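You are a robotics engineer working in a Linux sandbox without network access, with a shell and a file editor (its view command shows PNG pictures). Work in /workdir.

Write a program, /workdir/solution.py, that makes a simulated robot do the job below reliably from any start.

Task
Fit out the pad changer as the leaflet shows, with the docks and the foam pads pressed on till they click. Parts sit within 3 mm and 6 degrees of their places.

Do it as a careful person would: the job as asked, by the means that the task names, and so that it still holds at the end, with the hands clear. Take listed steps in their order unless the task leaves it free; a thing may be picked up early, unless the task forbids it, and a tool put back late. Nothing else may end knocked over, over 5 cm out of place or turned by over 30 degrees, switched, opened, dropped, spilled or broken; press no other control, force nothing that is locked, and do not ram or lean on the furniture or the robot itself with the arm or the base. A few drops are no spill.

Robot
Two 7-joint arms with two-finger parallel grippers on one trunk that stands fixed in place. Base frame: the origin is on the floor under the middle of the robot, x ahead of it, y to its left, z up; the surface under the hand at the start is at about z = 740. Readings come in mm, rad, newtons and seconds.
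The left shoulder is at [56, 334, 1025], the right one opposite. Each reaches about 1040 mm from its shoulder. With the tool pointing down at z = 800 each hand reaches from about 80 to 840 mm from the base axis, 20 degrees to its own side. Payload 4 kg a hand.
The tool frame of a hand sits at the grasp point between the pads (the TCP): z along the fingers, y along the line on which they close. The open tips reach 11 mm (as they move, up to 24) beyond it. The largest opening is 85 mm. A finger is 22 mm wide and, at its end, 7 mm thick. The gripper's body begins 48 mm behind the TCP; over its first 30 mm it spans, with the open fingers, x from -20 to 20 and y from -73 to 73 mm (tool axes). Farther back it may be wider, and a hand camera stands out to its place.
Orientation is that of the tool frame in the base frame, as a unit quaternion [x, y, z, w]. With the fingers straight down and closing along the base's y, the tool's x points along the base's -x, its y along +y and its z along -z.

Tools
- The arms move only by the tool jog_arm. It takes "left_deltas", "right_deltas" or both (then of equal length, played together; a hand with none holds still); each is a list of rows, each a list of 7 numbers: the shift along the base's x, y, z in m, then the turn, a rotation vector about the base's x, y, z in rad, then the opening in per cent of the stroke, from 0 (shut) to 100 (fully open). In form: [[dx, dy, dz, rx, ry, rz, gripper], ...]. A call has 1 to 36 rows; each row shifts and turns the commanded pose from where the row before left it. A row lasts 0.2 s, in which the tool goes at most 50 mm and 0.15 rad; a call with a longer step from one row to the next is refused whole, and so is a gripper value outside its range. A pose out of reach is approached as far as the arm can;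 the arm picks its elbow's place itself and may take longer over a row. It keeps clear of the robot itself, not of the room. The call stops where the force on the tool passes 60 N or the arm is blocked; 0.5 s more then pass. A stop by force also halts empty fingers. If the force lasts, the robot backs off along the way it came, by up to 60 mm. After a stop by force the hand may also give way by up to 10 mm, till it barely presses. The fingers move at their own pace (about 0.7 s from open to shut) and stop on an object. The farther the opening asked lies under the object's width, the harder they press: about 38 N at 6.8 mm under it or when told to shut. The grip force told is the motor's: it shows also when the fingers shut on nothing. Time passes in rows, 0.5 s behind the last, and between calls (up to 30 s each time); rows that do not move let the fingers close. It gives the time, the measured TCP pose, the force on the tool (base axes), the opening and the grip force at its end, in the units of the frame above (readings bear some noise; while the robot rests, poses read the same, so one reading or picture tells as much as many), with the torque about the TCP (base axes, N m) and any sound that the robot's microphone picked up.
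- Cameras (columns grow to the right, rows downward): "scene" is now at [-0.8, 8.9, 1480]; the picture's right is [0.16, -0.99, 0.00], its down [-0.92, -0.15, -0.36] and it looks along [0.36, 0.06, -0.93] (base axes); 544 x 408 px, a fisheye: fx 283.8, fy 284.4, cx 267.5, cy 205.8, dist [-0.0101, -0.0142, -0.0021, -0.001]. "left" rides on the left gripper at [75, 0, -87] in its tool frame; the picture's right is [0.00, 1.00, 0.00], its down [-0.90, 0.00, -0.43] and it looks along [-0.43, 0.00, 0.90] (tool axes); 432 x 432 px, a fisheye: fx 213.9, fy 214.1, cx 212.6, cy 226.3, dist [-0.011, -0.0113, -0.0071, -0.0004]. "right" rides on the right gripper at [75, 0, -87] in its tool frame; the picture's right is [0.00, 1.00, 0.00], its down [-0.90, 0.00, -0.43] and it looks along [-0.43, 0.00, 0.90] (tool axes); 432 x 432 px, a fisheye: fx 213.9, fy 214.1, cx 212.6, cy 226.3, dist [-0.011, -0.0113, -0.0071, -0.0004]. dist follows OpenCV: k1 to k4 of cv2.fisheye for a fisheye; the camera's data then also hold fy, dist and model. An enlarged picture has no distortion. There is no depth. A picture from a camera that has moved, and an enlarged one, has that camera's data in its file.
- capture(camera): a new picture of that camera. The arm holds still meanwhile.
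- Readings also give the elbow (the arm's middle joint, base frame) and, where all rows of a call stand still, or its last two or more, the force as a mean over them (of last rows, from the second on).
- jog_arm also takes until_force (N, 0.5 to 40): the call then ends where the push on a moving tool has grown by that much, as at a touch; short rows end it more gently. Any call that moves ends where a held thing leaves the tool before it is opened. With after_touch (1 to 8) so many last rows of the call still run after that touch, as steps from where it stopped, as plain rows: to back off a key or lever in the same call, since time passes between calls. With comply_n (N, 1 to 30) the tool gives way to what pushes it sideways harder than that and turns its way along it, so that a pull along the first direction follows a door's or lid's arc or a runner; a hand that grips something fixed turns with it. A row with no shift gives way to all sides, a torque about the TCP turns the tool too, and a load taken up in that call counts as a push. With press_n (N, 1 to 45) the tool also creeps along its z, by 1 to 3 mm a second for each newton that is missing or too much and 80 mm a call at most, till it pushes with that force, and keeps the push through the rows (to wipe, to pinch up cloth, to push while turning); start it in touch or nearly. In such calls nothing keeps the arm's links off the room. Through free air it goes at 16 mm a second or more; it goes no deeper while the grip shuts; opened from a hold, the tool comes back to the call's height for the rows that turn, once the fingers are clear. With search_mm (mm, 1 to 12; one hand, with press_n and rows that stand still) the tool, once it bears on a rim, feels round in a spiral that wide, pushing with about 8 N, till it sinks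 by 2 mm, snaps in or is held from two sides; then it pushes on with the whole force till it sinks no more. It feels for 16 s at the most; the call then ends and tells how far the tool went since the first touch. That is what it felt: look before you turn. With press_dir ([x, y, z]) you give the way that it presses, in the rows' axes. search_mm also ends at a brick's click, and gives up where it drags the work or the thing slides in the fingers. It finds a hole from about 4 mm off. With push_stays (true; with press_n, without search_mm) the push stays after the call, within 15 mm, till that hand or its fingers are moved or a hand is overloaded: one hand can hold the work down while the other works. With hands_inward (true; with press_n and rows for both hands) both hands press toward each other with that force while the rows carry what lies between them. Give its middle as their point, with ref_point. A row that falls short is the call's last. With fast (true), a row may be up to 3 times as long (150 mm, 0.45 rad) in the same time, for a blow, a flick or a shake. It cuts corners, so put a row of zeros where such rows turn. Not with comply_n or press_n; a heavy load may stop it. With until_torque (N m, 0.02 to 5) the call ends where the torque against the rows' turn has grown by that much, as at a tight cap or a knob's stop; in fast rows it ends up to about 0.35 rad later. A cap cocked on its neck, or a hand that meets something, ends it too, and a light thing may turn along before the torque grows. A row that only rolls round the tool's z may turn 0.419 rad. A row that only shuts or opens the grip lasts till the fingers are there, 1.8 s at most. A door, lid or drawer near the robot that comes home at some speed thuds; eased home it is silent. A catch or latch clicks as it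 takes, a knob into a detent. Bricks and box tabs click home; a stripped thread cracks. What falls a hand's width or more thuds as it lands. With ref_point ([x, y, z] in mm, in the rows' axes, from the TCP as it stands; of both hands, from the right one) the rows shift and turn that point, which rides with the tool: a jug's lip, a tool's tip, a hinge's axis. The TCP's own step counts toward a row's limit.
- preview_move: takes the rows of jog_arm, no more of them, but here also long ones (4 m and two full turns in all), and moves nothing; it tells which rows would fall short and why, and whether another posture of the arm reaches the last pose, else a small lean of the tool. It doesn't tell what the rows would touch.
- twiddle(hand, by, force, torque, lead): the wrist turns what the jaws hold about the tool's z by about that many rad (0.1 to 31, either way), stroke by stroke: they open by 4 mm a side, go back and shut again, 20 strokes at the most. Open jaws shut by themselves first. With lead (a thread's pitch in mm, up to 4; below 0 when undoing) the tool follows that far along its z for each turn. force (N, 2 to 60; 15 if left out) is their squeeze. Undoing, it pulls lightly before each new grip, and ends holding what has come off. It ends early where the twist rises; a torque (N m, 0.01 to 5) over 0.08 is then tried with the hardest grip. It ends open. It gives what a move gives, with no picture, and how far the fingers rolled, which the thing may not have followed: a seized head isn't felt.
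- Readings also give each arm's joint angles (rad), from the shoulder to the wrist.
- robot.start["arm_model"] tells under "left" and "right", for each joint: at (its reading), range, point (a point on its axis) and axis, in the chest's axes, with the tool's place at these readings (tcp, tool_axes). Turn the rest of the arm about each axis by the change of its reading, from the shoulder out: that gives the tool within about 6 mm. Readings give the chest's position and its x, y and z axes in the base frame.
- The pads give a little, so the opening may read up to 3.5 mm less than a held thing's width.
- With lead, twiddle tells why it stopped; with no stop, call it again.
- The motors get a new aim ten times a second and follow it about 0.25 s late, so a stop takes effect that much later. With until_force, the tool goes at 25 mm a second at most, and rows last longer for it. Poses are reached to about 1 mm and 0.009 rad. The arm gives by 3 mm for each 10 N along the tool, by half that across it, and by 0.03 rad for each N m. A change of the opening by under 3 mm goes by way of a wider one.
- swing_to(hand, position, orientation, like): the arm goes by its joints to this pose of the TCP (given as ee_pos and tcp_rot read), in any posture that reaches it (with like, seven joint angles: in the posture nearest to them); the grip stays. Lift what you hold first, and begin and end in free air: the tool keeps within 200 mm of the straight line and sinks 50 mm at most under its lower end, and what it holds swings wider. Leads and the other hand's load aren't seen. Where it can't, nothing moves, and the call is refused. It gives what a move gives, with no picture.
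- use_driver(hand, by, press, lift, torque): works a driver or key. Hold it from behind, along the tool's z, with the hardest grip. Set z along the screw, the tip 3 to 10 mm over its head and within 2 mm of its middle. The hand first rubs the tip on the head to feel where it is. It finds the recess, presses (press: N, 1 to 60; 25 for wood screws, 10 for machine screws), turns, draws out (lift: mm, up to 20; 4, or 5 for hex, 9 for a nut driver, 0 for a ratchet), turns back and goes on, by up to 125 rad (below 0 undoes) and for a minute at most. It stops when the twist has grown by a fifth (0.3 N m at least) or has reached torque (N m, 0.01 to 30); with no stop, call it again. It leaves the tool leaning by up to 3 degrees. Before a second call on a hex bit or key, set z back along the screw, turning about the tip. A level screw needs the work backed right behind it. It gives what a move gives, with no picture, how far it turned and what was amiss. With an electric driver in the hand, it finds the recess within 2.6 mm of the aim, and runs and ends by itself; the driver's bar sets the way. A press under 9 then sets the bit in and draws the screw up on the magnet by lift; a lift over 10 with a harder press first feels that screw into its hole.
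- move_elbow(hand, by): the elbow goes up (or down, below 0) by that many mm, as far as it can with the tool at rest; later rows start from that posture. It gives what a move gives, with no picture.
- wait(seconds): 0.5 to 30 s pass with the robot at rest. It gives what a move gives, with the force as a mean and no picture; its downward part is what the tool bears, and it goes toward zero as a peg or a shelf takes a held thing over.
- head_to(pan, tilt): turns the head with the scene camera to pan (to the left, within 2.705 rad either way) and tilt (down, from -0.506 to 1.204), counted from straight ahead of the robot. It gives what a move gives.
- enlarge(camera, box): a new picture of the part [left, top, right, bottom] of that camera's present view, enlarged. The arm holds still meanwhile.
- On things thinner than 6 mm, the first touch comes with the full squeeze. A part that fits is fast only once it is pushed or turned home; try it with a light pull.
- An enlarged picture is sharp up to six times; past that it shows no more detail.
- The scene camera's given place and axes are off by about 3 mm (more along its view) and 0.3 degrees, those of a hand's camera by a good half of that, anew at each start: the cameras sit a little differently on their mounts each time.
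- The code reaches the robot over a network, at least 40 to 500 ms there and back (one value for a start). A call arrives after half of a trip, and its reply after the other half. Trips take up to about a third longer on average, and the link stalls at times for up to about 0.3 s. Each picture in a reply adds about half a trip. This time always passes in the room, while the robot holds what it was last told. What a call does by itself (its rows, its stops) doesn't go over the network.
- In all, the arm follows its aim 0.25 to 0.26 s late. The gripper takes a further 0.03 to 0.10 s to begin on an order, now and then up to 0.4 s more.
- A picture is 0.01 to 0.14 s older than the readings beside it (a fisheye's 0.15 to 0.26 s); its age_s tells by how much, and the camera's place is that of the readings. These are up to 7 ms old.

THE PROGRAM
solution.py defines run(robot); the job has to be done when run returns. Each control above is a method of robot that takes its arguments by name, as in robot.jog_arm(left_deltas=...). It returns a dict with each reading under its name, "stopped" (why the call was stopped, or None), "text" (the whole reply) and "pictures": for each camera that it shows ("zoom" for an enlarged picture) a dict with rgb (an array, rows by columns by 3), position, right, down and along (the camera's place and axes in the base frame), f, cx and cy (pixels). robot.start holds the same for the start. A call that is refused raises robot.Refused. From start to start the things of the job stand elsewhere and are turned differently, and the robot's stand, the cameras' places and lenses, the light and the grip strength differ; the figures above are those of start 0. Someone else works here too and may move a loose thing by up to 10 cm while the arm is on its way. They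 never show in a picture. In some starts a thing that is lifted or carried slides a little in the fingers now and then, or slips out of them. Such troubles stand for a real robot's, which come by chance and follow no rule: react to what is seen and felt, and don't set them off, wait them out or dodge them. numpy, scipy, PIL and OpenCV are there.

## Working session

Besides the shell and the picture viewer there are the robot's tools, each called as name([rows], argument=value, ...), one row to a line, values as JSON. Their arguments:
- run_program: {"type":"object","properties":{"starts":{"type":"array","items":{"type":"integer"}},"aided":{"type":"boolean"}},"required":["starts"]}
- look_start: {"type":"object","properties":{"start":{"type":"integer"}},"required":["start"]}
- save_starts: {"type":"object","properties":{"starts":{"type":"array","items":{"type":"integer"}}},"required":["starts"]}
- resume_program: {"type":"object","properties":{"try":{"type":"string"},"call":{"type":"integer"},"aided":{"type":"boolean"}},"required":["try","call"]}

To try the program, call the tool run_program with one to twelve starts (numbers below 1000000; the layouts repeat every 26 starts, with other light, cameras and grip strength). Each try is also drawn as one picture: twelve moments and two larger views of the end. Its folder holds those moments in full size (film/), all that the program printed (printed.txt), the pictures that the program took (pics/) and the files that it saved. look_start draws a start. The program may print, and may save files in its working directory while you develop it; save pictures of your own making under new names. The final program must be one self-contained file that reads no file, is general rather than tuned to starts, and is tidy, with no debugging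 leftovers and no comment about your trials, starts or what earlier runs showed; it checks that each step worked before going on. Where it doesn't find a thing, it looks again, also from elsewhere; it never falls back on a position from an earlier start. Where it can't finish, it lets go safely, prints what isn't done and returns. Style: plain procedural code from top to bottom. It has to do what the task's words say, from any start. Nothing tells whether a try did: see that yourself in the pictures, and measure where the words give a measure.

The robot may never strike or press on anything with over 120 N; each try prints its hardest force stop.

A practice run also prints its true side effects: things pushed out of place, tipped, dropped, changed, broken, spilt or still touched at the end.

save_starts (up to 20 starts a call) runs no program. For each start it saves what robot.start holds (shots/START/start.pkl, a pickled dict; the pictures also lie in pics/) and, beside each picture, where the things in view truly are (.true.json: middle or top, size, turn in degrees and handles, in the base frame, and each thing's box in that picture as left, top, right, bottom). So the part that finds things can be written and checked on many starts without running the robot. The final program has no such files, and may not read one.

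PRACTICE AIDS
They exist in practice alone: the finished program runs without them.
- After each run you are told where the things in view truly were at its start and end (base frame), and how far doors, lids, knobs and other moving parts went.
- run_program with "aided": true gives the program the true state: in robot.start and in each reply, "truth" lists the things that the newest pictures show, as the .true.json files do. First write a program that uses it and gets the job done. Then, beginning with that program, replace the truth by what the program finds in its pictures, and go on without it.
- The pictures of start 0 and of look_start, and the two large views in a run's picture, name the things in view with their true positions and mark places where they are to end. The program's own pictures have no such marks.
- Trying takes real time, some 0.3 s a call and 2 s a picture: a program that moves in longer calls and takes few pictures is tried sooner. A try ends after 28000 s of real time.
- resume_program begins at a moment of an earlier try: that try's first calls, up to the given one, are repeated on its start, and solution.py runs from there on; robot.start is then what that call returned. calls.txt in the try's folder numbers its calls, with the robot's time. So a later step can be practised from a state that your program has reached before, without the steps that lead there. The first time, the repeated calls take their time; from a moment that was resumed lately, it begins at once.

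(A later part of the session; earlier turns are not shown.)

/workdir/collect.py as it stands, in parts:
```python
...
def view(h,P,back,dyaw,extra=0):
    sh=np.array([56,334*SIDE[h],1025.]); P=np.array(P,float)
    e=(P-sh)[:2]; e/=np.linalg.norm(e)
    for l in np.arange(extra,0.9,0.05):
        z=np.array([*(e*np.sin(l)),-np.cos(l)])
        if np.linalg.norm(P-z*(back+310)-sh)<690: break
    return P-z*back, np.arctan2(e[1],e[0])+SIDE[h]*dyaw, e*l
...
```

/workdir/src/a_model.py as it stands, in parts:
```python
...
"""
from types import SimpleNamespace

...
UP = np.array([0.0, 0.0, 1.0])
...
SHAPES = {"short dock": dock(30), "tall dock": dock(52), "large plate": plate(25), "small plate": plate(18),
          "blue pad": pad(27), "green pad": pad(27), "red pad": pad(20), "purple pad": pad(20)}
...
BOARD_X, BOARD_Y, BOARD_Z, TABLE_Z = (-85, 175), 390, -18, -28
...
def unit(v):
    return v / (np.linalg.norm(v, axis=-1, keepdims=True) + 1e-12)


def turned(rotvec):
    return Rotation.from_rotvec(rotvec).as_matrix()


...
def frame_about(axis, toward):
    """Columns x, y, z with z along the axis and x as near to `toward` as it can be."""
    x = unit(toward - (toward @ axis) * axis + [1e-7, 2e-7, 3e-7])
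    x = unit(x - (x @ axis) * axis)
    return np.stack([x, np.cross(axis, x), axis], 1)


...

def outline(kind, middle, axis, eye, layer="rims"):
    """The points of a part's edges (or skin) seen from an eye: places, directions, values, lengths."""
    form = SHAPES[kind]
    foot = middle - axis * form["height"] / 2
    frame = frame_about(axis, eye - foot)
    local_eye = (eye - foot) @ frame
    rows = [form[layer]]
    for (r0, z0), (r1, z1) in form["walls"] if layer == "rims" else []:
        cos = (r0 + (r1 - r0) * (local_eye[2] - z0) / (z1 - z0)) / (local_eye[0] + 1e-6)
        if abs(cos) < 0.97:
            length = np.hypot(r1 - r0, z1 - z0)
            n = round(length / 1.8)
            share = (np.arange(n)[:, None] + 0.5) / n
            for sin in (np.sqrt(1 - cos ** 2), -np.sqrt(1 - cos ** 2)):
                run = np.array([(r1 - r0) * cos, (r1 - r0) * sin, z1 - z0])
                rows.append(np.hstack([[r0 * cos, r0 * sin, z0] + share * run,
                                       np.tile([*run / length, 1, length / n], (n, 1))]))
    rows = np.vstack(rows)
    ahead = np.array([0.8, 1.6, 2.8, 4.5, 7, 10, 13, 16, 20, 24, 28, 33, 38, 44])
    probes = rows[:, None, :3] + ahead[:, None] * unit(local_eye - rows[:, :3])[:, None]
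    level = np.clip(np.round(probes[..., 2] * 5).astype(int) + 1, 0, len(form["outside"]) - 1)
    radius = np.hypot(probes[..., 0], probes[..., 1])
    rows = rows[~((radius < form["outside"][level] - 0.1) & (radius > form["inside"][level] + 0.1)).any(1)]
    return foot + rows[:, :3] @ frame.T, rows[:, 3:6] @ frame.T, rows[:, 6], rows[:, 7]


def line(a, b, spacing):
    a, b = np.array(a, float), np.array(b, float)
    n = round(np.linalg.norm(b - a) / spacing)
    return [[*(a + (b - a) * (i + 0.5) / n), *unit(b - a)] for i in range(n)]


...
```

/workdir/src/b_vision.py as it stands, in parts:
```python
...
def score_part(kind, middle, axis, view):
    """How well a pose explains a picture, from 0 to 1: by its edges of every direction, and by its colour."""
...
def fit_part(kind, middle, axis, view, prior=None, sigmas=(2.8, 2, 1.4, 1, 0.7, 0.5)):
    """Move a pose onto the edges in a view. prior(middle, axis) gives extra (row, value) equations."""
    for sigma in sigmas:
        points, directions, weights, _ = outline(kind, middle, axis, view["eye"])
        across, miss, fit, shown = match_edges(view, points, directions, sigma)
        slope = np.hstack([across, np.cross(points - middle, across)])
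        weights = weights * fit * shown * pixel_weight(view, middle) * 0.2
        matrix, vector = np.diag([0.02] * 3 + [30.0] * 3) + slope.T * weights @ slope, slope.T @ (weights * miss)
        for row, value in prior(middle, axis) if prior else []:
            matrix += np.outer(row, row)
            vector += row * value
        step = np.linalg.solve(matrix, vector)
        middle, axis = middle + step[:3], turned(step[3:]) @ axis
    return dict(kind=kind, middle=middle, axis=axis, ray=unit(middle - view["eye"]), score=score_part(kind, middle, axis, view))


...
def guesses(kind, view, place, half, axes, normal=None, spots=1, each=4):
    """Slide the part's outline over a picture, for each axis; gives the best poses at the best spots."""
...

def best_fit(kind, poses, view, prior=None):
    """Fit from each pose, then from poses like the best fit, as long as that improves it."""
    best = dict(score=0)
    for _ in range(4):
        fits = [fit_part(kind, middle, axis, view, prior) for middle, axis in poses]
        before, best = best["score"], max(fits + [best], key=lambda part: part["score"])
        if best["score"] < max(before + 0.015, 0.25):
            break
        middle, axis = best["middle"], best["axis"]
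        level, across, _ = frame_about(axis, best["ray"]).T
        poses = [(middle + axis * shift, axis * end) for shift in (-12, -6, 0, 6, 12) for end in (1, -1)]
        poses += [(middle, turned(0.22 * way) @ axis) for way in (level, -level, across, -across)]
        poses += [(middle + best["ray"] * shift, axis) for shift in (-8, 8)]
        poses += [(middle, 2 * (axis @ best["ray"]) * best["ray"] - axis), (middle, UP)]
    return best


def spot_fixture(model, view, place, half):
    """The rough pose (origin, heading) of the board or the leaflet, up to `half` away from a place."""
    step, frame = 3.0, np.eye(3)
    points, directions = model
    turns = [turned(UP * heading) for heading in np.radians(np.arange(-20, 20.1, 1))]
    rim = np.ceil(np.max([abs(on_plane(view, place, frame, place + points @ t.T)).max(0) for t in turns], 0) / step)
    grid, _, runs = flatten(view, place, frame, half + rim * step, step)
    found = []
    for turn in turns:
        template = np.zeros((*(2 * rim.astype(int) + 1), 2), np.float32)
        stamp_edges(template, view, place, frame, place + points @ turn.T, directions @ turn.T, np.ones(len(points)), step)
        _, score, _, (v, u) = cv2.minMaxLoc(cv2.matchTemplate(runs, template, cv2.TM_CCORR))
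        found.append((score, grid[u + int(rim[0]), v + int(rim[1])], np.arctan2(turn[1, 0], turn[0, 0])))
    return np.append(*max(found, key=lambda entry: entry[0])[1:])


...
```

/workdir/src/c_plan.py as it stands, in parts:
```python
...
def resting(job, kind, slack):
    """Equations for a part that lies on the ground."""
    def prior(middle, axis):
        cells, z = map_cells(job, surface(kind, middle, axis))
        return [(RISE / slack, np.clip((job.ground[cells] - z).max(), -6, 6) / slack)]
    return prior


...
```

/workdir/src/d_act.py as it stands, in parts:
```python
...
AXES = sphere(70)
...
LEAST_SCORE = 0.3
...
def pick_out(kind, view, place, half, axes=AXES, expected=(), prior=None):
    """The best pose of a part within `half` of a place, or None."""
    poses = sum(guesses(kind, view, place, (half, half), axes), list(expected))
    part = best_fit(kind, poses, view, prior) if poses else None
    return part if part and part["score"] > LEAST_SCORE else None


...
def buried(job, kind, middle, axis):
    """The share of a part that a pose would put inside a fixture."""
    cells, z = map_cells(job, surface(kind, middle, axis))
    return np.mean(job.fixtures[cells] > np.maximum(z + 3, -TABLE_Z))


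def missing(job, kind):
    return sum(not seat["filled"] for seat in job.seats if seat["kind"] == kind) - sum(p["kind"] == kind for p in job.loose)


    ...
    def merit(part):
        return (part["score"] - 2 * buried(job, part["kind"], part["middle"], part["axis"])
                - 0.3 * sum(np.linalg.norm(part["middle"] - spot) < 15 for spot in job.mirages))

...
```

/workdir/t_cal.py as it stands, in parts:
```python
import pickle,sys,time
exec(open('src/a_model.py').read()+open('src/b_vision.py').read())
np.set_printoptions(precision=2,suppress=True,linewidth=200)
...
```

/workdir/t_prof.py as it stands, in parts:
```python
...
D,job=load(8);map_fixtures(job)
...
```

```bash
cd /workdir; sed -n 1,290p src/d_act.py
```

```text
# ---------------------------------------------------------------- moving

PARKED = {hand: np.array([270, 340 * side, 1150, 1.5 * side, 0, 0]) for hand, side in SIDE.items()}
PARKED_JOINTS = np.array([-0.2, -0.25, -0.2, 1.75, -0.05, 1.65, 1.6])


def take_in(job, reply):
    """Keep a reply's readings. The wrist's joints tell how far round each hand is wound."""
    job.now.update(reply)
    job.clicked |= "heard: snap" in reply.get("text", "")
    for hand, side in SIDE.items():
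        tcp, joints = job.now[hand + "_ee_pos"], job.now[hand + "_joint angles"]
        yaw = np.arctan2(tcp[1] - 332 * side, tcp[0] - 58) + side * (np.pi - joints[6] - 0.8 * joints[4])
        job.pose[hand] = pose_of(tcp, Rotation.from_quat(job.now[hand + "_tcp_rot"]).as_matrix(), yaw)


def call(job, control, **arguments):
    reply = getattr(job.robot, control)(**arguments)
    take_in(job, reply)
    return reply


def rows_through(job, hand, corners, stride, swing=0.14, ending=(0.65, 0.3, 0.05)):
    """Rows that take a hand through some poses, slowing down at each."""
    rows, start = [], job.pose[hand]
    for goal in corners:
        span = goal - start
        count = max(np.linalg.norm(span[:3]) / stride, (abs(span[3]) + np.linalg.norm(span[4:])) / swing)
        if count > 1e-3:
            shares = np.cumsum([0] + [1] * int(count) + list(ending))
            poses = start + np.outer(shares / shares[-1], span)
            rows += [[*(b - a)[:3] / 1000, *Rotation.from_matrix(rotation_of(b) @ rotation_of(a).T).as_rotvec(),
                      job.grip[hand]] for a, b in zip(poses, poses[1:])]
        start = goal
    return rows


def move(job, hand, corners, stride=45, **options):
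    """Move through some poses; tells whether the hand got to the last one."""
    rows = rows_through(job, hand, corners, stride) + [[0] * 6 + [job.grip[hand]]]
    for first in range(0, len(rows), 36):
        if call(job, "jog_arm", **{hand + "_deltas": rows[first:first + 36]}, **options)["stopped"]:
            break
    return is_near(job.pose[hand], corners[-1], 5, 0.06)


def creep(job, hand, goal, force):
    """Move slowly, stopping at a touch."""
    return move(job, hand, [goal], stride=5, until_force=force)


def travel(job, hand, goal, kind=None, hold=None):
    """Go to a pose over all that is in the way, empty or with a part."""
    points = load_points(kind, hold) if kind else hand_points(job.grip[hand] * STROKE / 100)
    return move(job, hand, route(job, job.pose[hand], goal, points), stride=35 if kind else 45)


def load_points(kind, hold):
    return np.vstack([hand_points(width(kind)), surface(kind, *hold)])


def can_follow(job, hand, corners):
    rows = rows_through(job, hand, corners, stride=300, swing=0.6, ending=(1,))
    try:
        return not rows or "fall short" not in job.robot.preview_move(**{hand + "_deltas": rows})["text"]
    except job.robot.Refused:
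        return False


def set_fingers(job, hand, gap):
    job.grip[hand] = min(100 * gap / STROKE, 100)
    call(job, "jog_arm", **{hand + "_deltas": [[0] * 6 + [job.grip[hand]]]})


def is_holding(job, hand, kind):
    return -4 < job.now[hand + "_finger_gap"] - width(kind) < 2


def backed_off(pose, distance):
    """A pose that far up from another, along a way on which open fingers pass a part."""
    across = rotation_of(pose)[:, 1]
    return pose + np.append(unit(UP - across[2] * across) * distance, np.zeros(3))


def swing_to_park(job, hand):
    move(job, hand, [job.pose[hand] + RISE * max(1120 - job.pose[hand][2], 0)])
    call(job, "swing_to", hand=hand, position=PARKED[hand][:3].tolist(), like=PARKED_JOINTS.tolist(),
         orientation=Rotation.from_matrix(rotation_of(PARKED[hand])).as_quat().tolist())


def park(job, hand):
    """Take a hand out of the head's view, with the arm in a posture that can go anywhere."""
    if not is_near(job.pose[hand], PARKED[hand], 30, 0.2):
        map_room(job)
        travel(job, hand, PARKED[hand])
        if abs(job.now[hand + "_joint angles"] - PARKED_JOINTS).max() > 0.9:
            swing_to_park(job, hand)


# ---------------------------------------------------------------- looking

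AXES = sphere(70)
TILES = [(30, y) for y in (-360, -120, 120, 360)]
LEAST_SCORE = 0.3


def camera_pose(picture):
    return np.array(picture["position"]), np.stack([picture[k] for k in ("right", "down", "along")], 1)


def snap(job, camera, place, size):
    """An enlarged picture of a patch about `size` wide round a place."""
    lens = job.lens[camera]
    eye, axes = camera_pose(lens)
    if camera in SIDE:
        tcp, rotation = job.pose[camera][:3], rotation_of(job.pose[camera])
        eye, axes = tcp + rotation @ job.mount[camera][0], rotation @ job.mount[camera][1]
    ray = (place - eye) @ axes
    off = np.arctan2(np.hypot(ray[0], ray[1]), ray[2])
    spot = [lens["cx"], lens["cy"]] + unit(ray[:2]) * lens["f"] * off * (1 + lens["dist"] @ off ** np.array([2, 4, 6, 8]))
    limits = np.array(lens["rgb"].shape[1::-1])
    half = np.clip(lens["f"] * size / 2 / np.linalg.norm(ray), 36, limits.min() / 2)
    spot = np.clip(spot, half, limits - half)
    reply = call(job, "enlarge", camera=camera, box=[int(edge) for edge in (*spot - half, *spot + half)])
    view = make_view(reply["pictures"]["zoom"], job.fix[camera], job.gain[camera])
    if camera in SIDE:
        view["fingers"] = tcp, rotation, hand_boxes(job.now[camera + "_finger_gap"])[:7]
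    return view


def hover(job, hand, place, roll, lean=0.0, sway=0.0):
    """Bring a hand's camera over a place, leaning outward no less than asked and as far as the reach needs."""
    outward = unit(place[:2] - [58, 332 * SIDE[hand]])
    yaw = np.arctan2(outward[1], outward[0]) + SIDE[hand] * roll
    poses = np.array([[0, 0, 0, yaw, *(outward * more + outward[::-1] * [-sway, sway])] for more in np.arange(lean, 0.9, 0.05)])
    rotations = np.array([rotation_of(pose) for pose in poses])
    poses[:, :3] = place - 150 * rotations[:, :, 2]
    cost = strain(hand, poses[:, :3], rotations)[0]
    cost += crowding(job, poses[:, None, :3] + hand_points(STROKE) @ rotations.transpose(0, 2, 1))
    job.grip[hand] = 100
    return cost.min() < np.inf and travel(job, hand, poses[cost.argmin()])


def find_board(job):
    """Find the board roughly with the head, turning it about if need be."""
    for pan, tilt in ((0, 0.85), (0.35, 0.85), (-0.35, 0.85), (0, 1.1), (0, 0.65)):
        call(job, "head_to", pan=pan, tilt=tilt)
        job.lens["scene"] = call(job, "capture", camera="scene")["pictures"]["scene"]
        place = np.array([600 * np.cos(pan), 600 * np.sin(pan), 740 - TABLE_Z])
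        view = snap(job, "scene", place, 1200)
        stand = spot_fixture(board_outline(), view, place, np.array([200, 250]))
        job.board, _, share = fit_fixture(board_outline(), stand, [20, 20, 10, 0.1], [view], sigmas=(9, 7, 5, 4, 3, 2))
        if share > 0.5:
            return True
    return False


def find_leaflet(job):
    place = on_board(job, [BOARD_X[1] + 60, 0, TABLE_Z])
    view = snap(job, "scene", place + [60, 0, 110], 600)
    stand = spot_fixture(leaflet_outline(), view, place, np.array([120, 150]))
    stand, _, share = fit_fixture(leaflet_outline(), stand, [20, 20, 0.1, 0.1], [view], sigmas=(6, 4, 3, 2, 1.5))
    job.leaflet = stand if share > 0.45 else None


def head_tiles(job):
    return [snap(job, "scene", on_board(job, [x, y, BOARD_Z]), 370) for x, y in TILES]


def set_up(job):
    """Measure the board's place and, on the board, each camera's error. Tells whether that worked."""
    if not find_board(job):
        return False
    find_leaflet(job)
    map_fixtures(job)
    map_room(job)
    slack = [10, 10, 5, 0.05]
    for hand, side in SIDE.items():
        views = []
        for roll, lean, sway in ((0.6, 0, 0.3 * side), (2.0, 0, -0.3 * side), (3.5, 0.5, 0), (1.3, 0, 0), (2.7, 0.2, 0)):
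            if len(views) < 3 and hover(job, hand, job.board[:3], roll, lean, sway):
                views.append(snap(job, hand, job.board[:3], 290))
        park(job, hand)
        if not views:
            return False
        job.board, job.fix[hand], share = fit_fixture(board_outline(), job.board, slack, views, (2, 0.004))
        if share < 0.45:
            return False
        job.gain[hand] = job.gain[hand] * colour_gain(views, job.board)
        slack = [0.15, 0.15, 0.3, 0.001]
    views = head_tiles(job)
    _, job.fix["scene"], share = fit_fixture(board_outline(), job.board, [1e-3, 1e-3, 1e-3, 1e-6], views, (4, 0.006))
    job.gain["scene"] = job.gain["scene"] * colour_gain(views, job.board)
    find_leaflet(job)
    map_fixtures(job)
    for seat in job.seats:
        seat["middle"] = on_board(job, [*HOLES[seat["hole"]], seat["height"]])
    return share > 0.45


def pick_out(kind, view, place, half, axes=AXES, expected=(), prior=None):
    """The best pose of a part within `half` of a place, or None."""
    poses = sum(guesses(kind, view, place, (half, half), axes), list(expected))
    part = best_fit(kind, poses, view, prior) if poses else None
    return part if part and part["score"] > LEAST_SCORE else None


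def search_ground(job, kind, view, place, half):
    """All that might be such a part, lying within `half` of a place."""
    place = np.append(place[:2], job.board[2] + BOARD_Z + 10)
    spots = [poses[0] for poses in guesses(kind, view, place, half, AXES[::3], UP, 8 if "dock" in kind else 4)]
    found = [pick_out(kind, view, middle, 16, prior=resting(job, kind, 1.5))
             for middle, axis in spots if buried(job, kind, middle, axis) < 0.6]
    return [part for part in found if part]


def buried(job, kind, middle, axis):
    """The share of a part that a pose would put inside a fixture."""
    cells, z = map_cells(job, surface(kind, middle, axis))
    return np.mean(job.fixtures[cells] > np.maximum(z + 3, -TABLE_Z))


def missing(job, kind):
    return sum(not seat["filled"] for seat in job.seats if seat["kind"] == kind) - sum(p["kind"] == kind for p in job.loose)


def adopt(job, candidates):
    """Take the likeliest candidates for the parts that are missing."""
    def merit(part):
        return (part["score"] - 2 * buried(job, part["kind"], part["middle"], part["axis"])
                - 0.3 * sum(np.linalg.norm(part["middle"] - spot) < 15 for spot in job.mirages))

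    for part in sorted(filter(None, candidates), key=merit, reverse=True):
        family = part["kind"] if "plate" not in part["kind"] else "plate"
        twins = [other for other in job.loose + [seat for seat in job.seats if seat["filled"]] if family in other["kind"]]
        if (merit(part) > LEAST_SCORE and missing(job, part["kind"]) > 0
                and all(np.linalg.norm(np.cross(part["middle"] - twin["middle"], part["ray"])) > 20 for twin in twins)):
            job.loose.append(part)


def facing(views, place):
    """The view that has a place nearest to its middle."""
    return min(views, key=lambda view: np.linalg.norm(project(view, place) / view["rgb"].shape[1::-1] - 0.5))


def is_still_there(part, view):
    found = fit_part(part["kind"], part["middle"], part["axis"], view, sigmas=(1.5, 1, 0.7))
    shift = np.cross(found["middle"] - part["middle"], unit(part["middle"] - view["eye"]))
    return found["score"] > 0.8 * LEAST_SCORE and np.linalg.norm(shift) < 4 and angle(found["axis"], part["axis"]) < 20


def survey(job):
    """Check with the head that all is where it was, and seek what is not."""
    views = head_tiles(job)
    for hole in range(len(HOLES)):
        for seat in reversed(job.seats):
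            if seat["hole"] == hole and seat["filled"]:
                seat["filled"] = is_still_there(seat, facing(views, seat["middle"]))
                if seat["filled"]:
                    break
    job.loose = [part for part in job.loose if is_still_there(part, facing(views, part["middle"]))]
    candidates = []
    for kind in SHAPES:
        if missing(job, kind) > 0:
            for view, (x, y) in zip(views, TILES):
                candidates += search_ground(job, kind, view, on_board(job, [x, y, 0]), (220, 135))
    for seat in job.seats:
        if seat["tries"] and not seat["filled"] and missing(job, seat["kind"]) > 0:
            candidates.append(pick_out(seat["kind"], facing(views, seat["middle"]), seat["middle"], 20))
    adopt(job, candidates)


def hunt(job, kind):
    """Seek a part that the survey missed: farther out with the head, then from close by with the hands."""
    wanted, candidates = missing(job, kind), []
    for x, y in [(x, y) for x in (-260, 290) for y in range(-480, 481, 240)] + [(30, -580), (30, 580)]:
        place = on_board(job, [x, y, TABLE_Z])
        candidates += search_ground(job, kind, snap(job, "scene", place, 370), place, (150, 135))
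    adopt(job, [part for part in candidates if part["score"] > 0.5])
    places = [on_board(job, [x, y, TABLE_Z + 30]) for x in (-150, 0, 150) for y in range(-400, 401, 160)]
    hand = None
    for place in sorted(places, key=lambda place: np.linalg.norm(place - job.last_seen)):
        if missing(job, kind) < wanted:
            break
        hand, before = "left" if place[1] > 0 else "right", hand
        if before not in (None, hand):
            park(job, before)
        map_room(job)
```

```bash
cd /workdir; sed -n 290,545p src/d_act.py; cat t_common.py t_hand.py t_prof.py mont.py truth.py
```

```text
        map_room(job)
        if hover(job, hand, place, 1.6):
            adopt(job, search_ground(job, kind, snap(job, hand, place, 260), place, (100, 100)))
    if hand:
        park(job, hand)


def held_pose(job, hand, hold):
    """The middle and the axis of a held part in the base frame."""
    rotation = rotation_of(job.pose[hand])
    return job.pose[hand][:3] + rotation @ hold[0], rotation @ hold[1]


def measure_hold(job, hand, kind, hold):
    """See how a part now sits in the fingers; None if it is not to be seen there."""
    middle, axis = held_pose(job, hand, hold)
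    view = snap(job, hand, middle, 110)
    tcp, rotation = job.pose[hand][:3], rotation_of(job.pose[hand])
    axes = turned(np.outer(np.radians(np.arange(-90, 91, 10)), rotation[:, 1])) @ axis
    part = pick_out(kind, view, middle, 15, axes, [(middle, axis)], pinched(tcp, rotation))
    return part and ((part["middle"] - tcp) @ rotation, part["axis"] @ rotation)


# ---------------------------------------------------------------- handling one part

def first_feasible(job, kind, options):
    """The cheapest plan that the arm can follow from end to end."""
    refused = []
    for plan in options:
        hand, above = plan["hand"], backed_off(plan["pick"], LOOK_HEIGHT)
        if any(hand == other["hand"] and is_near(plan["pick"], other["pick"], 99, 0.3)
               and is_near(plan["end"], other["end"], 99, 0.3) for other in refused):
            continue
        way = route(job, job.pose[hand], above, hand_points(width(kind) + GAP_MARGIN)) + [plan["pick"]]
        if can_follow(job, hand, way + route(job, plan["pick"], plan["end"], load_points(kind, plan["hold"]))):
            return plan
        refused.append(plan)
        if len(refused) == 12:
            break
    return None


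def choose(job, part, seat):
    """Plan to take a part straight to its seat or, where that is awkward, to set it down for a better grip."""
    map_room(job, part)
    direct = first_feasible(job, part["kind"], plans(job, part, [seat]))
    if direct and direct["cost"] < 15:
        return direct
    goals = set_downs(job, part["kind"])
    for goal in goals:
        goal["price"] = 2 + min((plan["cost"] for plan in plans(job, goal, [seat])[:1]), default=np.inf)
    goals = sorted((goal for goal in goals if goal["price"] < np.inf), key=lambda goal: goal["price"])[:6]
    options = [plan for plan in plans(job, part, goals) if not direct or plan["cost"] < direct["cost"]]
    return first_feasible(job, part["kind"], options) or direct


def approach(job, part, seat):
    """Bring a hand over a part and look at it closely, till the plan fits what is seen. Gives the plan."""
    kind, looked = part["kind"], False
    for _ in range(5):
        plan = choose(job, part, seat)
        if plan is None and looked:
            return None
        hand = plan["hand"] if plan else "left" if part["middle"][1] > 0 else "right"
        if plan and looked and is_near(job.pose[hand], backed_off(plan["pick"], LOOK_HEIGHT), 20, 0.3):
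            return plan
        park(job, "left" if hand == "right" else "right")
        map_room(job)
        job.grip[hand] = 100 * (width(kind) + GAP_MARGIN) / STROKE
        if not (travel(job, hand, backed_off(plan["pick"], LOOK_HEIGHT)) if plan else hover(job, hand, part["middle"], 1.6)):
            job.failed += [plan["pick"]] if plan else []
            return None
        found = pick_out(kind, snap(job, hand, part["middle"], 140), part["middle"], 30,
                         expected=[(part["middle"], part["axis"])], prior=resting(job, kind, 3))
        if found is None:
            job.mirages.append(part["middle"])
            job.loose = [other for other in job.loose if other is not part]
            return None
        part.update(found)
        looked = True
    return None


def let_go(job, hand, kind):
    set_fingers(job, hand, width(kind) + GAP_MARGIN)
    move(job, hand, [backed_off(job.pose[hand], LOOK_HEIGHT)], stride=25)


def grasp(job, part, plan):
    """Lower the open fingers round a part and shut them; tells whether they have it."""
    hand = plan["hand"]
    job.grip[hand] = 100 * (width(part["kind"]) + GAP_MARGIN) / STROKE
    move(job, hand, [backed_off(plan["pick"], LOOK_HEIGHT)])
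    if creep(job, hand, plan["pick"], 4):
        set_fingers(job, hand, 0)
        if is_holding(job, hand, part["kind"]):
            job.loose = [other for other in job.loose if other is not part]
            return True
    job.failed.append(plan["pick"])
    let_go(job, hand, part["kind"])
    return False


def bring(job, hand, hold, goal, end=None):
    """Carry a part to just over a goal, allowing for how it really sits in the fingers. Gives the hold, or None."""
    kind, lift = goal["kind"], goal.get("depth", 0)
    for measured in range(4):
        here = job.pose[hand] if end is None else end
        options = stances(job, hand, hold, finger_sweep(kind), goal["middle"], goal["axis"])
        if not options:
            return None
        end = min(options, key=lambda option: option[0] + 6 * abs(option[1] - here)[3:].sum())[1]
        if measured and is_near(job.pose[hand], end + RISE * (lift + 14), 5, 0.1):
            break
        if not (travel(job, hand, end + RISE * (lift + 14), kind, hold) and is_holding(job, hand, kind)):
            return None
        hold = measure_hold(job, hand, kind, hold)
        if hold is None:
            return None
    move(job, hand, [end + RISE * (lift + 5)])
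    for _ in range(3):
        middle, axis = held_pose(job, hand, hold)
        miss = (goal["middle"] - middle - (goal["axis"] - axis) * SHAPES[kind]["height"] / 2) * [1, 1, 0]
        if np.linalg.norm(miss) < 0.5:
            break
        move(job, hand, [job.pose[hand] + np.append(miss, np.zeros(3))])
    return hold if is_holding(job, hand, kind) else None


def push_home(job, hand, hold, seat):
    """Lower a part into its seat, feel for the opening if it catches, and press. Tells whether it is down."""
    def proud():
        return held_pose(job, hand, hold)[0][2] - seat["middle"][2]

    job.clicked = False
    creep(job, hand, job.pose[hand] - RISE * (proud() + 6), 6)
    if is_holding(job, hand, seat["kind"]) and proud() > seat["depth"] - 4:
        call(job, "jog_arm", **{hand + "_deltas": [[0] * 7] * 5}, press_n=12, search_mm=4, press_dir=[0, 0, -1])
    if is_holding(job, hand, seat["kind"]) and (proud() > 1.5 or seat["clicks"] and not job.clicked):
        creep(job, hand, job.pose[hand] - RISE * (proud() + 15), 20 if seat["clicks"] else 12)
    return proud() < 3


def is_seated(job, hand, seat):
    """Look whether a part sits in its place."""
    def on_axis(middle, _):
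        return [(row, row[:3] @ (seat["middle"] - middle)) for row in np.eye(6)[:2]]

    view = snap(job, hand, seat["middle"], 110)
    part = fit_part(seat["kind"], seat["middle"], UP, view, on_axis)
    return part["score"] > LEAST_SCORE and np.linalg.norm(part["middle"] - seat["middle"]) < 2.5 and angle(part["axis"], UP) < 5


def set_down(job, hand, kind, hold, plan=None):
    """Leave a held part on the table: as planned, or else in any way that the hand can."""
    goals = set_downs(job, kind)
    for goal, end in ([(plan["goal"], plan["end"])] if plan else []) + [(goals[0], None)]:
        if bring(job, hand, hold, goal, end) or job.now[hand + "_finger_gap"] < 4:
            break
    else:
        travel(job, hand, np.append(goals[0]["middle"] + UP * 70, job.pose[hand][3:]), kind, hold)
    if job.now[hand + "_finger_gap"] >= 4:
        creep(job, hand, job.pose[hand] - RISE * (job.pose[hand][2] - job.board[2] - TABLE_Z), 3)
    let_go(job, hand, kind)


def work_on(job, part, seat):
    """One go at a seat. Whatever comes of it, the hand ends empty."""
    plan = approach(job, part, seat)
    job.last_seen = part["middle"]
    if plan is None or not grasp(job, part, plan):
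        return
    hand, kind, hold, end = plan["hand"], part["kind"], plan["hold"], plan["end"]
    if plan["goal"] is not seat:
        set_down(job, hand, kind, hold, plan)
        return
    offset = part["middle"] - seat["middle"]
    started = np.linalg.norm(offset[:2]) < 4 and offset[2] < seat["depth"] - 3 and angle(part["axis"], UP) < 8
    for _ in range(3):
        found = hold if started else bring(job, hand, hold, seat, end)
        job.last_seen = job.pose[hand][:3]
        if found is None:
            break
        hold, end, started = found, None, False
        if push_home(job, hand, hold, seat):
            let_go(job, hand, kind)
            seat["filled"] = is_seated(job, hand, seat)
            return
        if not is_holding(job, hand, kind):
            break
    if job.now[hand + "_finger_gap"] >= 4:
        set_down(job, hand, kind, hold)
    else:
        move(job, hand, [backed_off(job.pose[hand], LOOK_HEIGHT)])


# ---------------------------------------------------------------- the job

def new_job(robot):
    seats = [dict(kind=kind, hole=hole, height=height, depth=depth, clicks=clicks, axis=UP, step=step, filled=False, tries=0)
             for step, row in enumerate(STEPS) for kind, hole, height, depth, clicks in row]
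    lens = dict(robot.start["pictures"])
    job = SimpleNamespace(robot=robot, now={}, pose={}, grip=dict(left=100, right=100), clicked=False,
                          lens=lens, mount={}, fix={name: np.zeros(6) for name in lens}, gain={name: 1 for name in lens},
                          board=None, leaflet=None, seats=seats, loose=[], mirages=[], failed=[], last_seen=np.zeros(3))
    take_in(job, robot.start)
    for hand in SIDE:
        (eye, axes), rotation = camera_pose(lens[hand]), rotation_of(job.pose[hand])
        job.mount[hand] = (eye - job.pose[hand][:3]) @ rotation, rotation.T @ axes
    return job


def next_task(job):
    """The next seat of the earliest unfinished step, and the part for it (None if none is known)."""
    todo = [seat for seat in job.seats if not seat["filled"]]
    seat = min(todo, key=lambda seat: (seat["step"], seat["tries"] // 4))
    twins = [other for other in todo if other["kind"] == seat["kind"] and other is not seat]

    def way(part):
        distance = np.linalg.norm(part["middle"] - seat["middle"])
        return -1e6 * (distance < 25) + distance ** 2 - sum(np.sum((part["middle"] - twin["middle"]) ** 2) for twin in twins)

    return seat, min((part for part in job.loose if part["kind"] == seat["kind"]), key=way, default=None)


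def fit_out(job):
    for hand in SIDE:
        swing_to_park(job, hand)
    if not (set_up(job) or set_up(job)):
        print("The pad changer was not found.")
        return
    while True:
        survey(job)
        if all(seat["filled"] for seat in job.seats):
            return
        seat, part = next_task(job)
        if part is None:
            hunt(job, seat["kind"])
            seat, part = next_task(job)
        seat["tries"] += 1 if part else 4
        if seat["tries"] > 12:
            return
        if part:
            work_on(job, part, seat)
        for hand in SIDE:
            park(job, hand)


def run(robot):
    job = new_job(robot)
    fit_out(job)
    undone = [f"{seat['kind']} at hole {seat['hole'] + 1}" for seat in job.seats if not seat["filled"]]
    print("Not done: " + ", ".join(undone) if undone else "The pad changer is fitted out.")
import pickle,sys,time,os,glob
exec(''.join(open(f).read() for f in sorted(glob.glob('/workdir/src/[a-y]_*.py'))))
from mont import mont
np.set_printoptions(precision=2,suppress=True,linewidth=200)
STARTS=(1,2,3,4,6,8,9,10)
def kind_of(t): return t['name'].replace('spot ','').replace('backing ','')
def load(s):
    D=pickle.load(open(f'data/{s}.pkl','rb'))
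    B=np.array([t for t in D['truth'] if 'base' in t['name']][0]['centre'])+[0,0,9]
    fix={};gain={}
    st=np.append(B,0)
    for h in('left','right','scene'):
        views=[make_view(p,np.zeros(6),1) for p in (D['base'][h] if h!='scene' else D['head'])]
        st,fix[h],sc=fit_fixture(board_outline(),st,[1,1,.1,1e-4] if h=='left' else [1e-3,1e-3,1e-3,1e-5],views,(2,.004) if h!='scene' else (4,.006))
        gain[h]=colour_gain(views,st)
    D['B'],D['fix'],D['gain']=st[:3],fix,gain
    job=SimpleNamespace(board=st,leaflet=None,loose=[],seats=[])
    D['view']=lambda p,h:make_view(p,fix[h],gain[h])
    return D,job
def draw(view,parts,scale=2):
    im=cv2.resize(np.clip(view['rgb'][...,::-1],0,255).astype(np.uint8),None,fx=scale,fy=scale,interpolation=cv2.INTER_CUBIC)
    for p in parts:
        P=outline(p['kind'],p['middle'],p['axis'],view['eye'])[0]
        for u,v in (project(view,P)+.5)*scale-.5: cv2.circle(im,(int(round(u)),int(round(v))),1,(255,0,255),-1)
    return im
from t_common import *
for s in map(int,sys.argv[1:]):
    D,job=load(s);map_fixtures(job);job.mirages=[];job.failed=[];job.pose=dict(PARKED)
    job.seats=[dict(kind=kind, hole=hole, height=height, depth=depth, clicks=clicks, axis=UP, step=step, filled=False, tries=0,middle=on_board(job,[*HOLES[hole],height])) for step, row in enumerate(STEPS) for kind, hole, height, depth, clicks in row]
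    V=[D['view'](p,'scene') for p in D['head']]
    vl=D['view'](D['leaflet'],'scene')
    st=spot_fixture(leaflet_outline(),vl,D['B']+[220,0,-28],np.array([70,120]))
    job.leaflet=fit_fixture(leaflet_outline(),st,[20,20,.1,.1],[vl],sigmas=(6,4,3,2,1.5))[0];map_fixtures(job)
    import t_common;t_common.head_tiles=lambda job:V
    t0=time.time();survey(job);t1=time.time();n=len(job.loose);survey(job);print('start',s,'survey %.1f %.1f'%(t1-t0,time.time()-t1),n,len(job.loose))
    for t,h,pics in D['parts']:
        k=kind_of(t);c=np.array(t['centre'])
        p=min([p for p in job.loose if p['kind']==k],key=lambda p:np.linalg.norm(p['middle']-c),default=None)
        line='%-12s t%3d '%(k,t['tilt'])
        if p is None: print(line,'MISSING');continue
        line+='head %.2f %s %3d |'%(p['score'],np.round(p['middle']-c).astype(int),angle(p['axis'],UP))
        for pic in pics:
            q=pick_out(k,D['view'](pic,h),p['middle'],30,expected=[(p['middle'],p['axis'])],prior=resting(job,k,3))
            line+=' %.2f %s %3d |'%(q['score'],np.round(q['middle']-c,1),angle(q['axis'],UP)) if q else ' NONE |'
        if q is None or np.linalg.norm(p['middle']-c)>4 or np.linalg.norm(q['middle']-c)>1.5 or t['tilt']>0 or angle(q['axis'],UP)>3: print(line)
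from t_common import *
import cProfile,pstats
D,job=load(8);map_fixtures(job)
V=[D['view'](p,'scene') for p in D['head']]
pr=cProfile.Profile();pr.enable()
for k in ('tall dock','small plate','red pad'):
    for view,(x,y) in zip(V,TILES): search_ground(job,k,view,on_board(job,[x,y,0]),(220,135))
pr.disable();pstats.Stats(pr).sort_stats('tottime').print_stats(14)
import sys, cv2, numpy as np
def mont(files, out, cols=2, scale=1.0):
    ims=[cv2.imread(f) if isinstance(f,str) else f for f in files]
    ims=[cv2.resize(i,None,fx=scale,fy=scale,interpolation=cv2.INTER_CUBIC if scale>1 else cv2.INTER_AREA) for i in ims]
    h=max(i.shape[0] for i in ims); w=max(i.shape[1] for i in ims)
    rows=(len(ims)+cols-1)//cols
    M=np.zeros((rows*h,cols*w,3),np.uint8)
    for k,i in enumerate(ims):
        M[k//cols*h:k//cols*h+i.shape[0],k%cols*w:k%cols*w+i.shape[1]]=i
    cv2.imwrite(out,M)
if __name__=="__main__":
    mont(sys.argv[4:],sys.argv[1],int(sys.argv[2]),float(sys.argv[3]))
import json,glob
def truth(s):
    out={}
    for c in ("scene","left","right"):
        for t in json.load(open(f"shots/{s}/pics/000_{c}.true.json"))["things"]:
            out[(t["name"],tuple(t["centre"]))]=t
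    return list(out.values())
if __name__=="__main__":
    import sys,pickle
    for s in map(int,sys.argv[1:]):
        st=pickle.load(open(f"shots/{s}/start.pkl","rb"))
        print("start",s, st["left_ee_pos"],st["right_ee_pos"],st["chest position"],st["head pan, tilt"])
        for t in sorted(truth(s),key=lambda t:t["name"]):
            print("   %-24s"%t["name"],t["centre"],t["size"],"yaw",t["yaw"],"tilt",t["tilt"],t["foot_top_z"])
```

```bash
cd /workdir; python3 - <<'E'
import re
p='src/a_model.py';s=open(p).read()
s=s.replace('from types import SimpleNamespace','from functools import lru_cache\nfrom types import SimpleNamespace')
old=s[s.index('def outline(kind'):s.index('def line(a, b')]
new='''@lru_cache(maxsize=4000)
def seen_from(kind, layer, elevation, distance):
    """The rows of a part's edges (or skin) that show from an eye in the part's own x-z plane."""
    form = SHAPES[kind]
    eye = np.array([np.cos(elevation), 0, np.sin(elevation)]) * distance
    rows = [form[layer]]
    for (r0, z0), (r1, z1) in form["walls"] if layer == "rims" else []:
        cos = (r0 + (r1 - r0) * (eye[2] - z0) / (z1 - z0)) / (eye[0] + 1e-6)
        if abs(cos) < 0.97:
            length = np.hypot(r1 - r0, z1 - z0)
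            n = round(length / 1.8)
            share = (np.arange(n)[:, None] + 0.5) / n
            for sin in (np.sqrt(1 - cos ** 2), -np.sqrt(1 - cos ** 2)):
                run = np.array([(r1 - r0) * cos, (r1 - r0) * sin, z1 - z0])
                rows.append(np.hstack([[r0 * cos, r0 * sin, z0] + share * run,
                                       np.tile([*run / length, 1, length / n], (n, 1))]))
    rows = np.vstack(rows)
    ahead = np.array([0.8, 1.6, 2.8, 4.5, 7, 10, 13, 16, 20, 24, 28, 33, 38, 44])
    probes = rows[:, None, :3] + ahead[:, None] * unit(eye - rows[:, :3])[:, None]
    level = np.clip(np.round(probes[..., 2] * 5).astype(int) + 1, 0, len(form["outside"]) - 1)
    radius = np.hypot(probes[..., 0], probes[..., 1])
    return rows[~((radius < form["outside"][level] - 0.1) & (radius > form["inside"][level] + 0.1)).any(1)]


def outline(kind, middle, axis, eye, layer="rims"):
    """The points of a part's edges (or skin) seen from an eye: places, directions, values, lengths."""
    foot = middle - axis * SHAPES[kind]["height"] / 2
    frame = frame_about(axis, eye - foot)
    x, _, z = (eye - foot) @ frame
    rows = seen_from(kind, layer, round(np.arctan2(z, x) * 30) / 30, 1.2 ** round(np.log(np.hypot(x, z)) / np.log(1.2)))
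    return foot + rows[:, :3] @ frame.T, rows[:, 3:6] @ frame.T, rows[:, 6], rows[:, 7]


'''
s=s.replace(old,new)
open(p,'w').write(s)

p='src/b_vision.py';s=open(p).read()
old=s[s.index('def best_fit('):s.index('def spot_fixture')]
new='''def best_fit(kind, poses, view, prior):
    return max((fit_part(kind, middle, axis, view, prior) for middle, axis in poses), key=lambda part: part["score"])


def polish(part):
    """Fit again from poses that look alike, as long as that improves the fit."""
    for _ in range(3):
        middle, axis, ray = part["middle"], part["axis"], part["ray"]
        level, across, _ = frame_about(axis, ray).T
        poses = [(middle + axis * shift, axis * end) for shift in (-12, -6, 0, 6, 12) for end in (1, -1)]
        poses += [(middle, turned(0.22 * way) @ axis) for way in (level, -level, across, -across)]
        poses += [(middle + ray * shift, axis) for shift in (-8, 8)]
        poses += [(middle, 2 * (axis @ ray) * ray - axis), (middle, UP)]
        other = best_fit(part["kind"], poses, part["view"], part["prior"])
        if other["score"] < part["score"] + 0.015:
            break
        part = other
    return part


'''
s=s.replace(old,new)
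s=s.replace('''    return dict(kind=kind, middle=middle, axis=axis, ray=unit(middle - view["eye"]), score=score_part(kind, middle, axis, view))
''','''    return dict(kind=kind, middle=middle, axis=axis, view=view, prior=prior, ray=unit(middle - view["eye"]),
                score=score_part(kind, middle, axis, view))
''')
open(p,'w').write(s)

p='src/d_act.py';s=open(p).read()
old=s[s.index('def pick_out('):s.index('def buried')]
new='''def pick_out(kind, view, place, half, axes=AXES, expected=(), prior=None):
    """The best pose of a part within `half` of a place, or None."""
    poses = sum(guesses(kind, view, place, (half, half), axes), list(expected))
    part = polish(best_fit(kind, poses, view, prior)) if poses else None
    return part if part and part["score"] > LEAST_SCORE else None


def search_ground(job, kind, view, place, half):
    """All that might be such a part, lying within `half` of a place."""
    place, found = np.append(place[:2], job.board[2] + BOARD_Z + 10), []
    for (middle, axis), *_ in guesses(kind, view, place, half, AXES[::3], UP, 8 if "dock" in kind else 4):
        if buried(job, kind, middle, axis) < 0.6:
            found += [best_fit(kind, poses, view, resting(job, kind, 1.5))
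                      for poses in guesses(kind, view, middle, (16, 16), AXES)]
    return [part for part in found if part["score"] > 0.2]


'''
s=s.replace(old,new)
old=s[s.index('    for part in sorted(filter(None, candidates)'):s.index('def facing')]
new='''    def is_wanted(part):
        family = part["kind"] if "plate" not in part["kind"] else "plate"
        twins = [other for other in job.loose + [seat for seat in job.seats if seat["filled"]] if family in other["kind"]]
        return missing(job, part["kind"]) > 0 and all(
            np.linalg.norm(np.cross(part["middle"] - twin["middle"], part["ray"])) > 20 for twin in twins)

    for part in sorted(filter(None, candidates), key=merit, reverse=True):
        if is_wanted(part):
            part = polish(part)
            if merit(part) > LEAST_SCORE and is_wanted(part):
                job.loose.append(part)


'''
s=s.replace(old,new)
open(p,'w').write(s)
E
export OMP_NUM_THREADS=1; python3 t_prof.py | head -30
```

```text
         1748800 function calls (1747624 primitive calls) in 18.325 seconds

   Ordered by: internal time
   List reduced from 168 to 14 due to restriction <14>

   ncalls  tottime  percall  cumtime  percall filename:lineno(function)
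     3180    8.670    0.003    8.670    0.003 {matchTemplate}
    50232    0.737    0.000    0.737    0.000 {method 'reduce' of 'numpy.ufunc' objects}
     7704    0.722    0.000    3.555    0.000 <string>:148(outline)
     1176    0.592    0.001    1.892    0.002 <string>:244(match_edges)
     6360    0.433    0.000    1.013    0.000 <string>:335(stamp)
     8276    0.422    0.000    0.422    0.000 <string>:208(project)
      997    0.417    0.000    0.724    0.001 <string>:124(seen_from)
     6360    0.376    0.000    0.376    0.000 {method 'at' of 'numpy.ufunc' objects}
     8812    0.328    0.000    2.279    0.000 <string>:111(frame_about)
     9540    0.321    0.000    0.321    0.000 <string>:329(on_plane)
     2632    0.319    0.000    0.319    0.000 {remap}
```

```bash
cd /workdir; export OMP_NUM_THREADS=1; (python3 t_hand.py 1 2 3 4 > /tmp/h1.txt 2>&1 &  python3 t_hand.py 6 8 9 10 > /tmp/h2.txt 2>&1; wait); cat /tmp/h1.txt /tmp/h2.txt
```

```text
start 1 survey 30.2 0.1 12 12
tall dock    t 90 head 0.46 [3 1 1]  86 | 0.78 [ 0.3 -0.4 -0.1]  88 | 0.62 [-1.6  4.3 -7.3]  76 |
blue pad     t 13 head 0.72 [-1  1  0]  12 | 0.80 [ 0.3  0.3 -0.1]  13 | 0.78 [ 0.5  0.3 -0.9]  13 |
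red pad      t 25 head 0.69 [-1  0  2]  27 | 0.74 [-0.3 -0.3  1.4]  29 | 0.75 [-0.2 -0.7 -0. ]  24 |
start 2 survey 30.8 0.1 12 12
large plate  t 51 head 0.61 [0 0 1]  52 | 0.88 [ 0.2 -0.1 -0.6]  50 | 0.84 [ 1.4  0.3 -0.7]  51 |
short dock   t180 head 0.64 [2 1 0] 178 | 0.81 [ 2.   1.1 -2.2] 179 | 0.81 [-0.1  0.7 -0.7] 179 |
blue pad     t 14 head 0.71 [0 0 1]  14 | 0.83 [ 1.2 -0.3  0.9]  21 | 0.81 [ 0.4 -0.1  0.3]  14 |
small plate  t  0 head 0.68 [0 0 0]   3 | 0.93 [ 0.6 -0.8  0.6]   1 | 0.91 [1.7 0.1 0. ]   0 |
green pad    t  0 head 0.53 [-10   5  10]   0 | 0.69 [0.7 0.8 1.7]   1 | 0.68 [-0.2  0.4  1.4]   0 |
start 3 survey 31.5 0.1 12 12
short dock   t  0 head 0.73 [0 1 0]   0 | 0.78 [ 0.5  1.3 -1.2]   1 | 0.81 [-0.8  1.  -1.1]   1 |
tall dock    t 90 head 0.41 [-2  1  5] 101 | 0.85 [-1.6  0.2  1.4]  89 | 0.62 [ 0.4  1.3 -1.1]  87 |
large plate  t  0 head 0.75 [0 1 0]   1 | 0.90 [-0.3  1.3 -0.5]   0 | 0.91 [-1.2  1.1  0. ]   0 |
red pad      t 28 head 0.66 [0 0 0]  30 | 0.71 [-0.2 -0.5 -0.4]  30 | 0.74 [-0.5 -1.1 -0.9]  28 |
green pad    t 13 head 0.75 [-1  1  0]  12 | 0.80 [ 0.1  0.1 -0.5]  12 | 0.78 [ 0.1  0.  -0. ]  12 |
blue pad     t 12 head 0.67 [-1  1  0]  11 | 0.80 [ 0.2  0.4 -0.1]  11 | 0.78 [-0.2  0.6 -0.2]  11 |
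start 4 survey 31.7 0.1 12 12
short dock   t  0 head 0.73 [1 1 0]   0 | 0.78 [ 0.3  1.2 -1.5]   0 | 0.85 [ 1.7  0.9 -1.4]   0 |
start 6 survey 31.3 0.1 12 12
small plate  t 90 head 0.64 [1 0 0]  90 | 0.73 [-0.   0.  -0.2]  90 | 0.74 [ 0.3 -0.5  0.5]  90 |
short dock   t 69 head 0.57 [ 0 -1  0]  70 | 0.75 [ 0.8 -0.4 -1.9]  68 | 0.74 [-0.3  0.2 -1. ]  69 |
red pad      t 29 head 0.66 [ 0 -1  0]  30 | 0.75 [-1.4 -1.  -0.8]  28 | 0.72 [-0.7 -0.3  0.5]  32 |
purple pad   t 17 head 0.69 [0 0 0]  16 | 0.82 [ 0.3  0.1 -0.1]  16 | 0.79 [-0.1 -0.2 -0.2]  16 |
start 8 survey 29.3 0.1 12 12
short dock   t  0 head 0.69 [1 0 0]   0 | 0.70 [ 0.4  0.8 -0.5]   1 | 0.79 [ 0.8  0.8 -1.7]   0 |
tall dock    t 90 head 0.62 [0 0 0]  90 | 0.79 [-0.7  0.7 -0.7]  86 | 0.75 [0.2 0.8 0. ]  91 |
short dock   t 90 head 0.56 [0 0 0]  89 | 0.71 [ 0.   0.4 -0.4]  89 | 0.77 [ 0.7  1.3 -1.7]  89 |
red pad      t 23 head 0.69 [0 0 0]  26 | 0.74 [-0.6  0.5 -0.1]  26 | 0.72 [-0.7 -0.5 -1.1]  22 |
small plate  t 63 head 0.72 [ 0 -1  1]  64 | 0.75 [-0.2 -1.5 -1. ]  63 | 0.85 [ 0.5 -0.5 -0.6]  62 |
start 9 survey 32.8 0.1 12 12
large plate  t  0 head 0.81 [0 1 0]   0 | 0.88 [-0.2  1.5 -0.1]   0 | 0.85 [0.5 1.5 0.1]   1 |
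short dock   t  0 head 0.72 [0 1 0]   1 | 0.76 [ 0.   1.5 -1.3]   0 | 0.77 [-0.7  1.4 -0.7]   0 |
short dock   t  0 head 0.73 [0 1 0]   1 | 0.80 [-0.7  1.5 -1. ]   1 | 0.73 [ 0.1  1.7 -1.5]   1 |
tall dock    t 90 head 0.51 [4 1 6]  65 | 0.58 [ 4.7  0.4 -0. ]  74 | 0.57 [-1.2  0.1  0.5]  89 |
red pad      t 21 head 0.68 [0 1 0]  23 | 0.76 [ 0.1  0.5 -1.4]  20 | 0.75 [-0.2  0.2 -1. ]  20 |
start 10 survey 31.9 0.1 12 12
short dock   t 90 head 0.68 [0 0 0]  90 | 0.70 [ 0.4  1.2 -1.7]  92 | 0.75 [ 0.4  0.2 -1.2]  90 |
tall dock    t  0 head 0.73 [0 0 0]   0 | 0.83 [ 0.4  0.3 -0.4]   0 | 0.90 [-1.3  0.1 -0.8]   0 |
green pad    t 13 head 0.71 [ 0  0 -1]  13 | 0.80 [ 0.4  0.4 -1. ]  12 | 0.78 [ 0.1 -0.1 -1.3]  12 |
```

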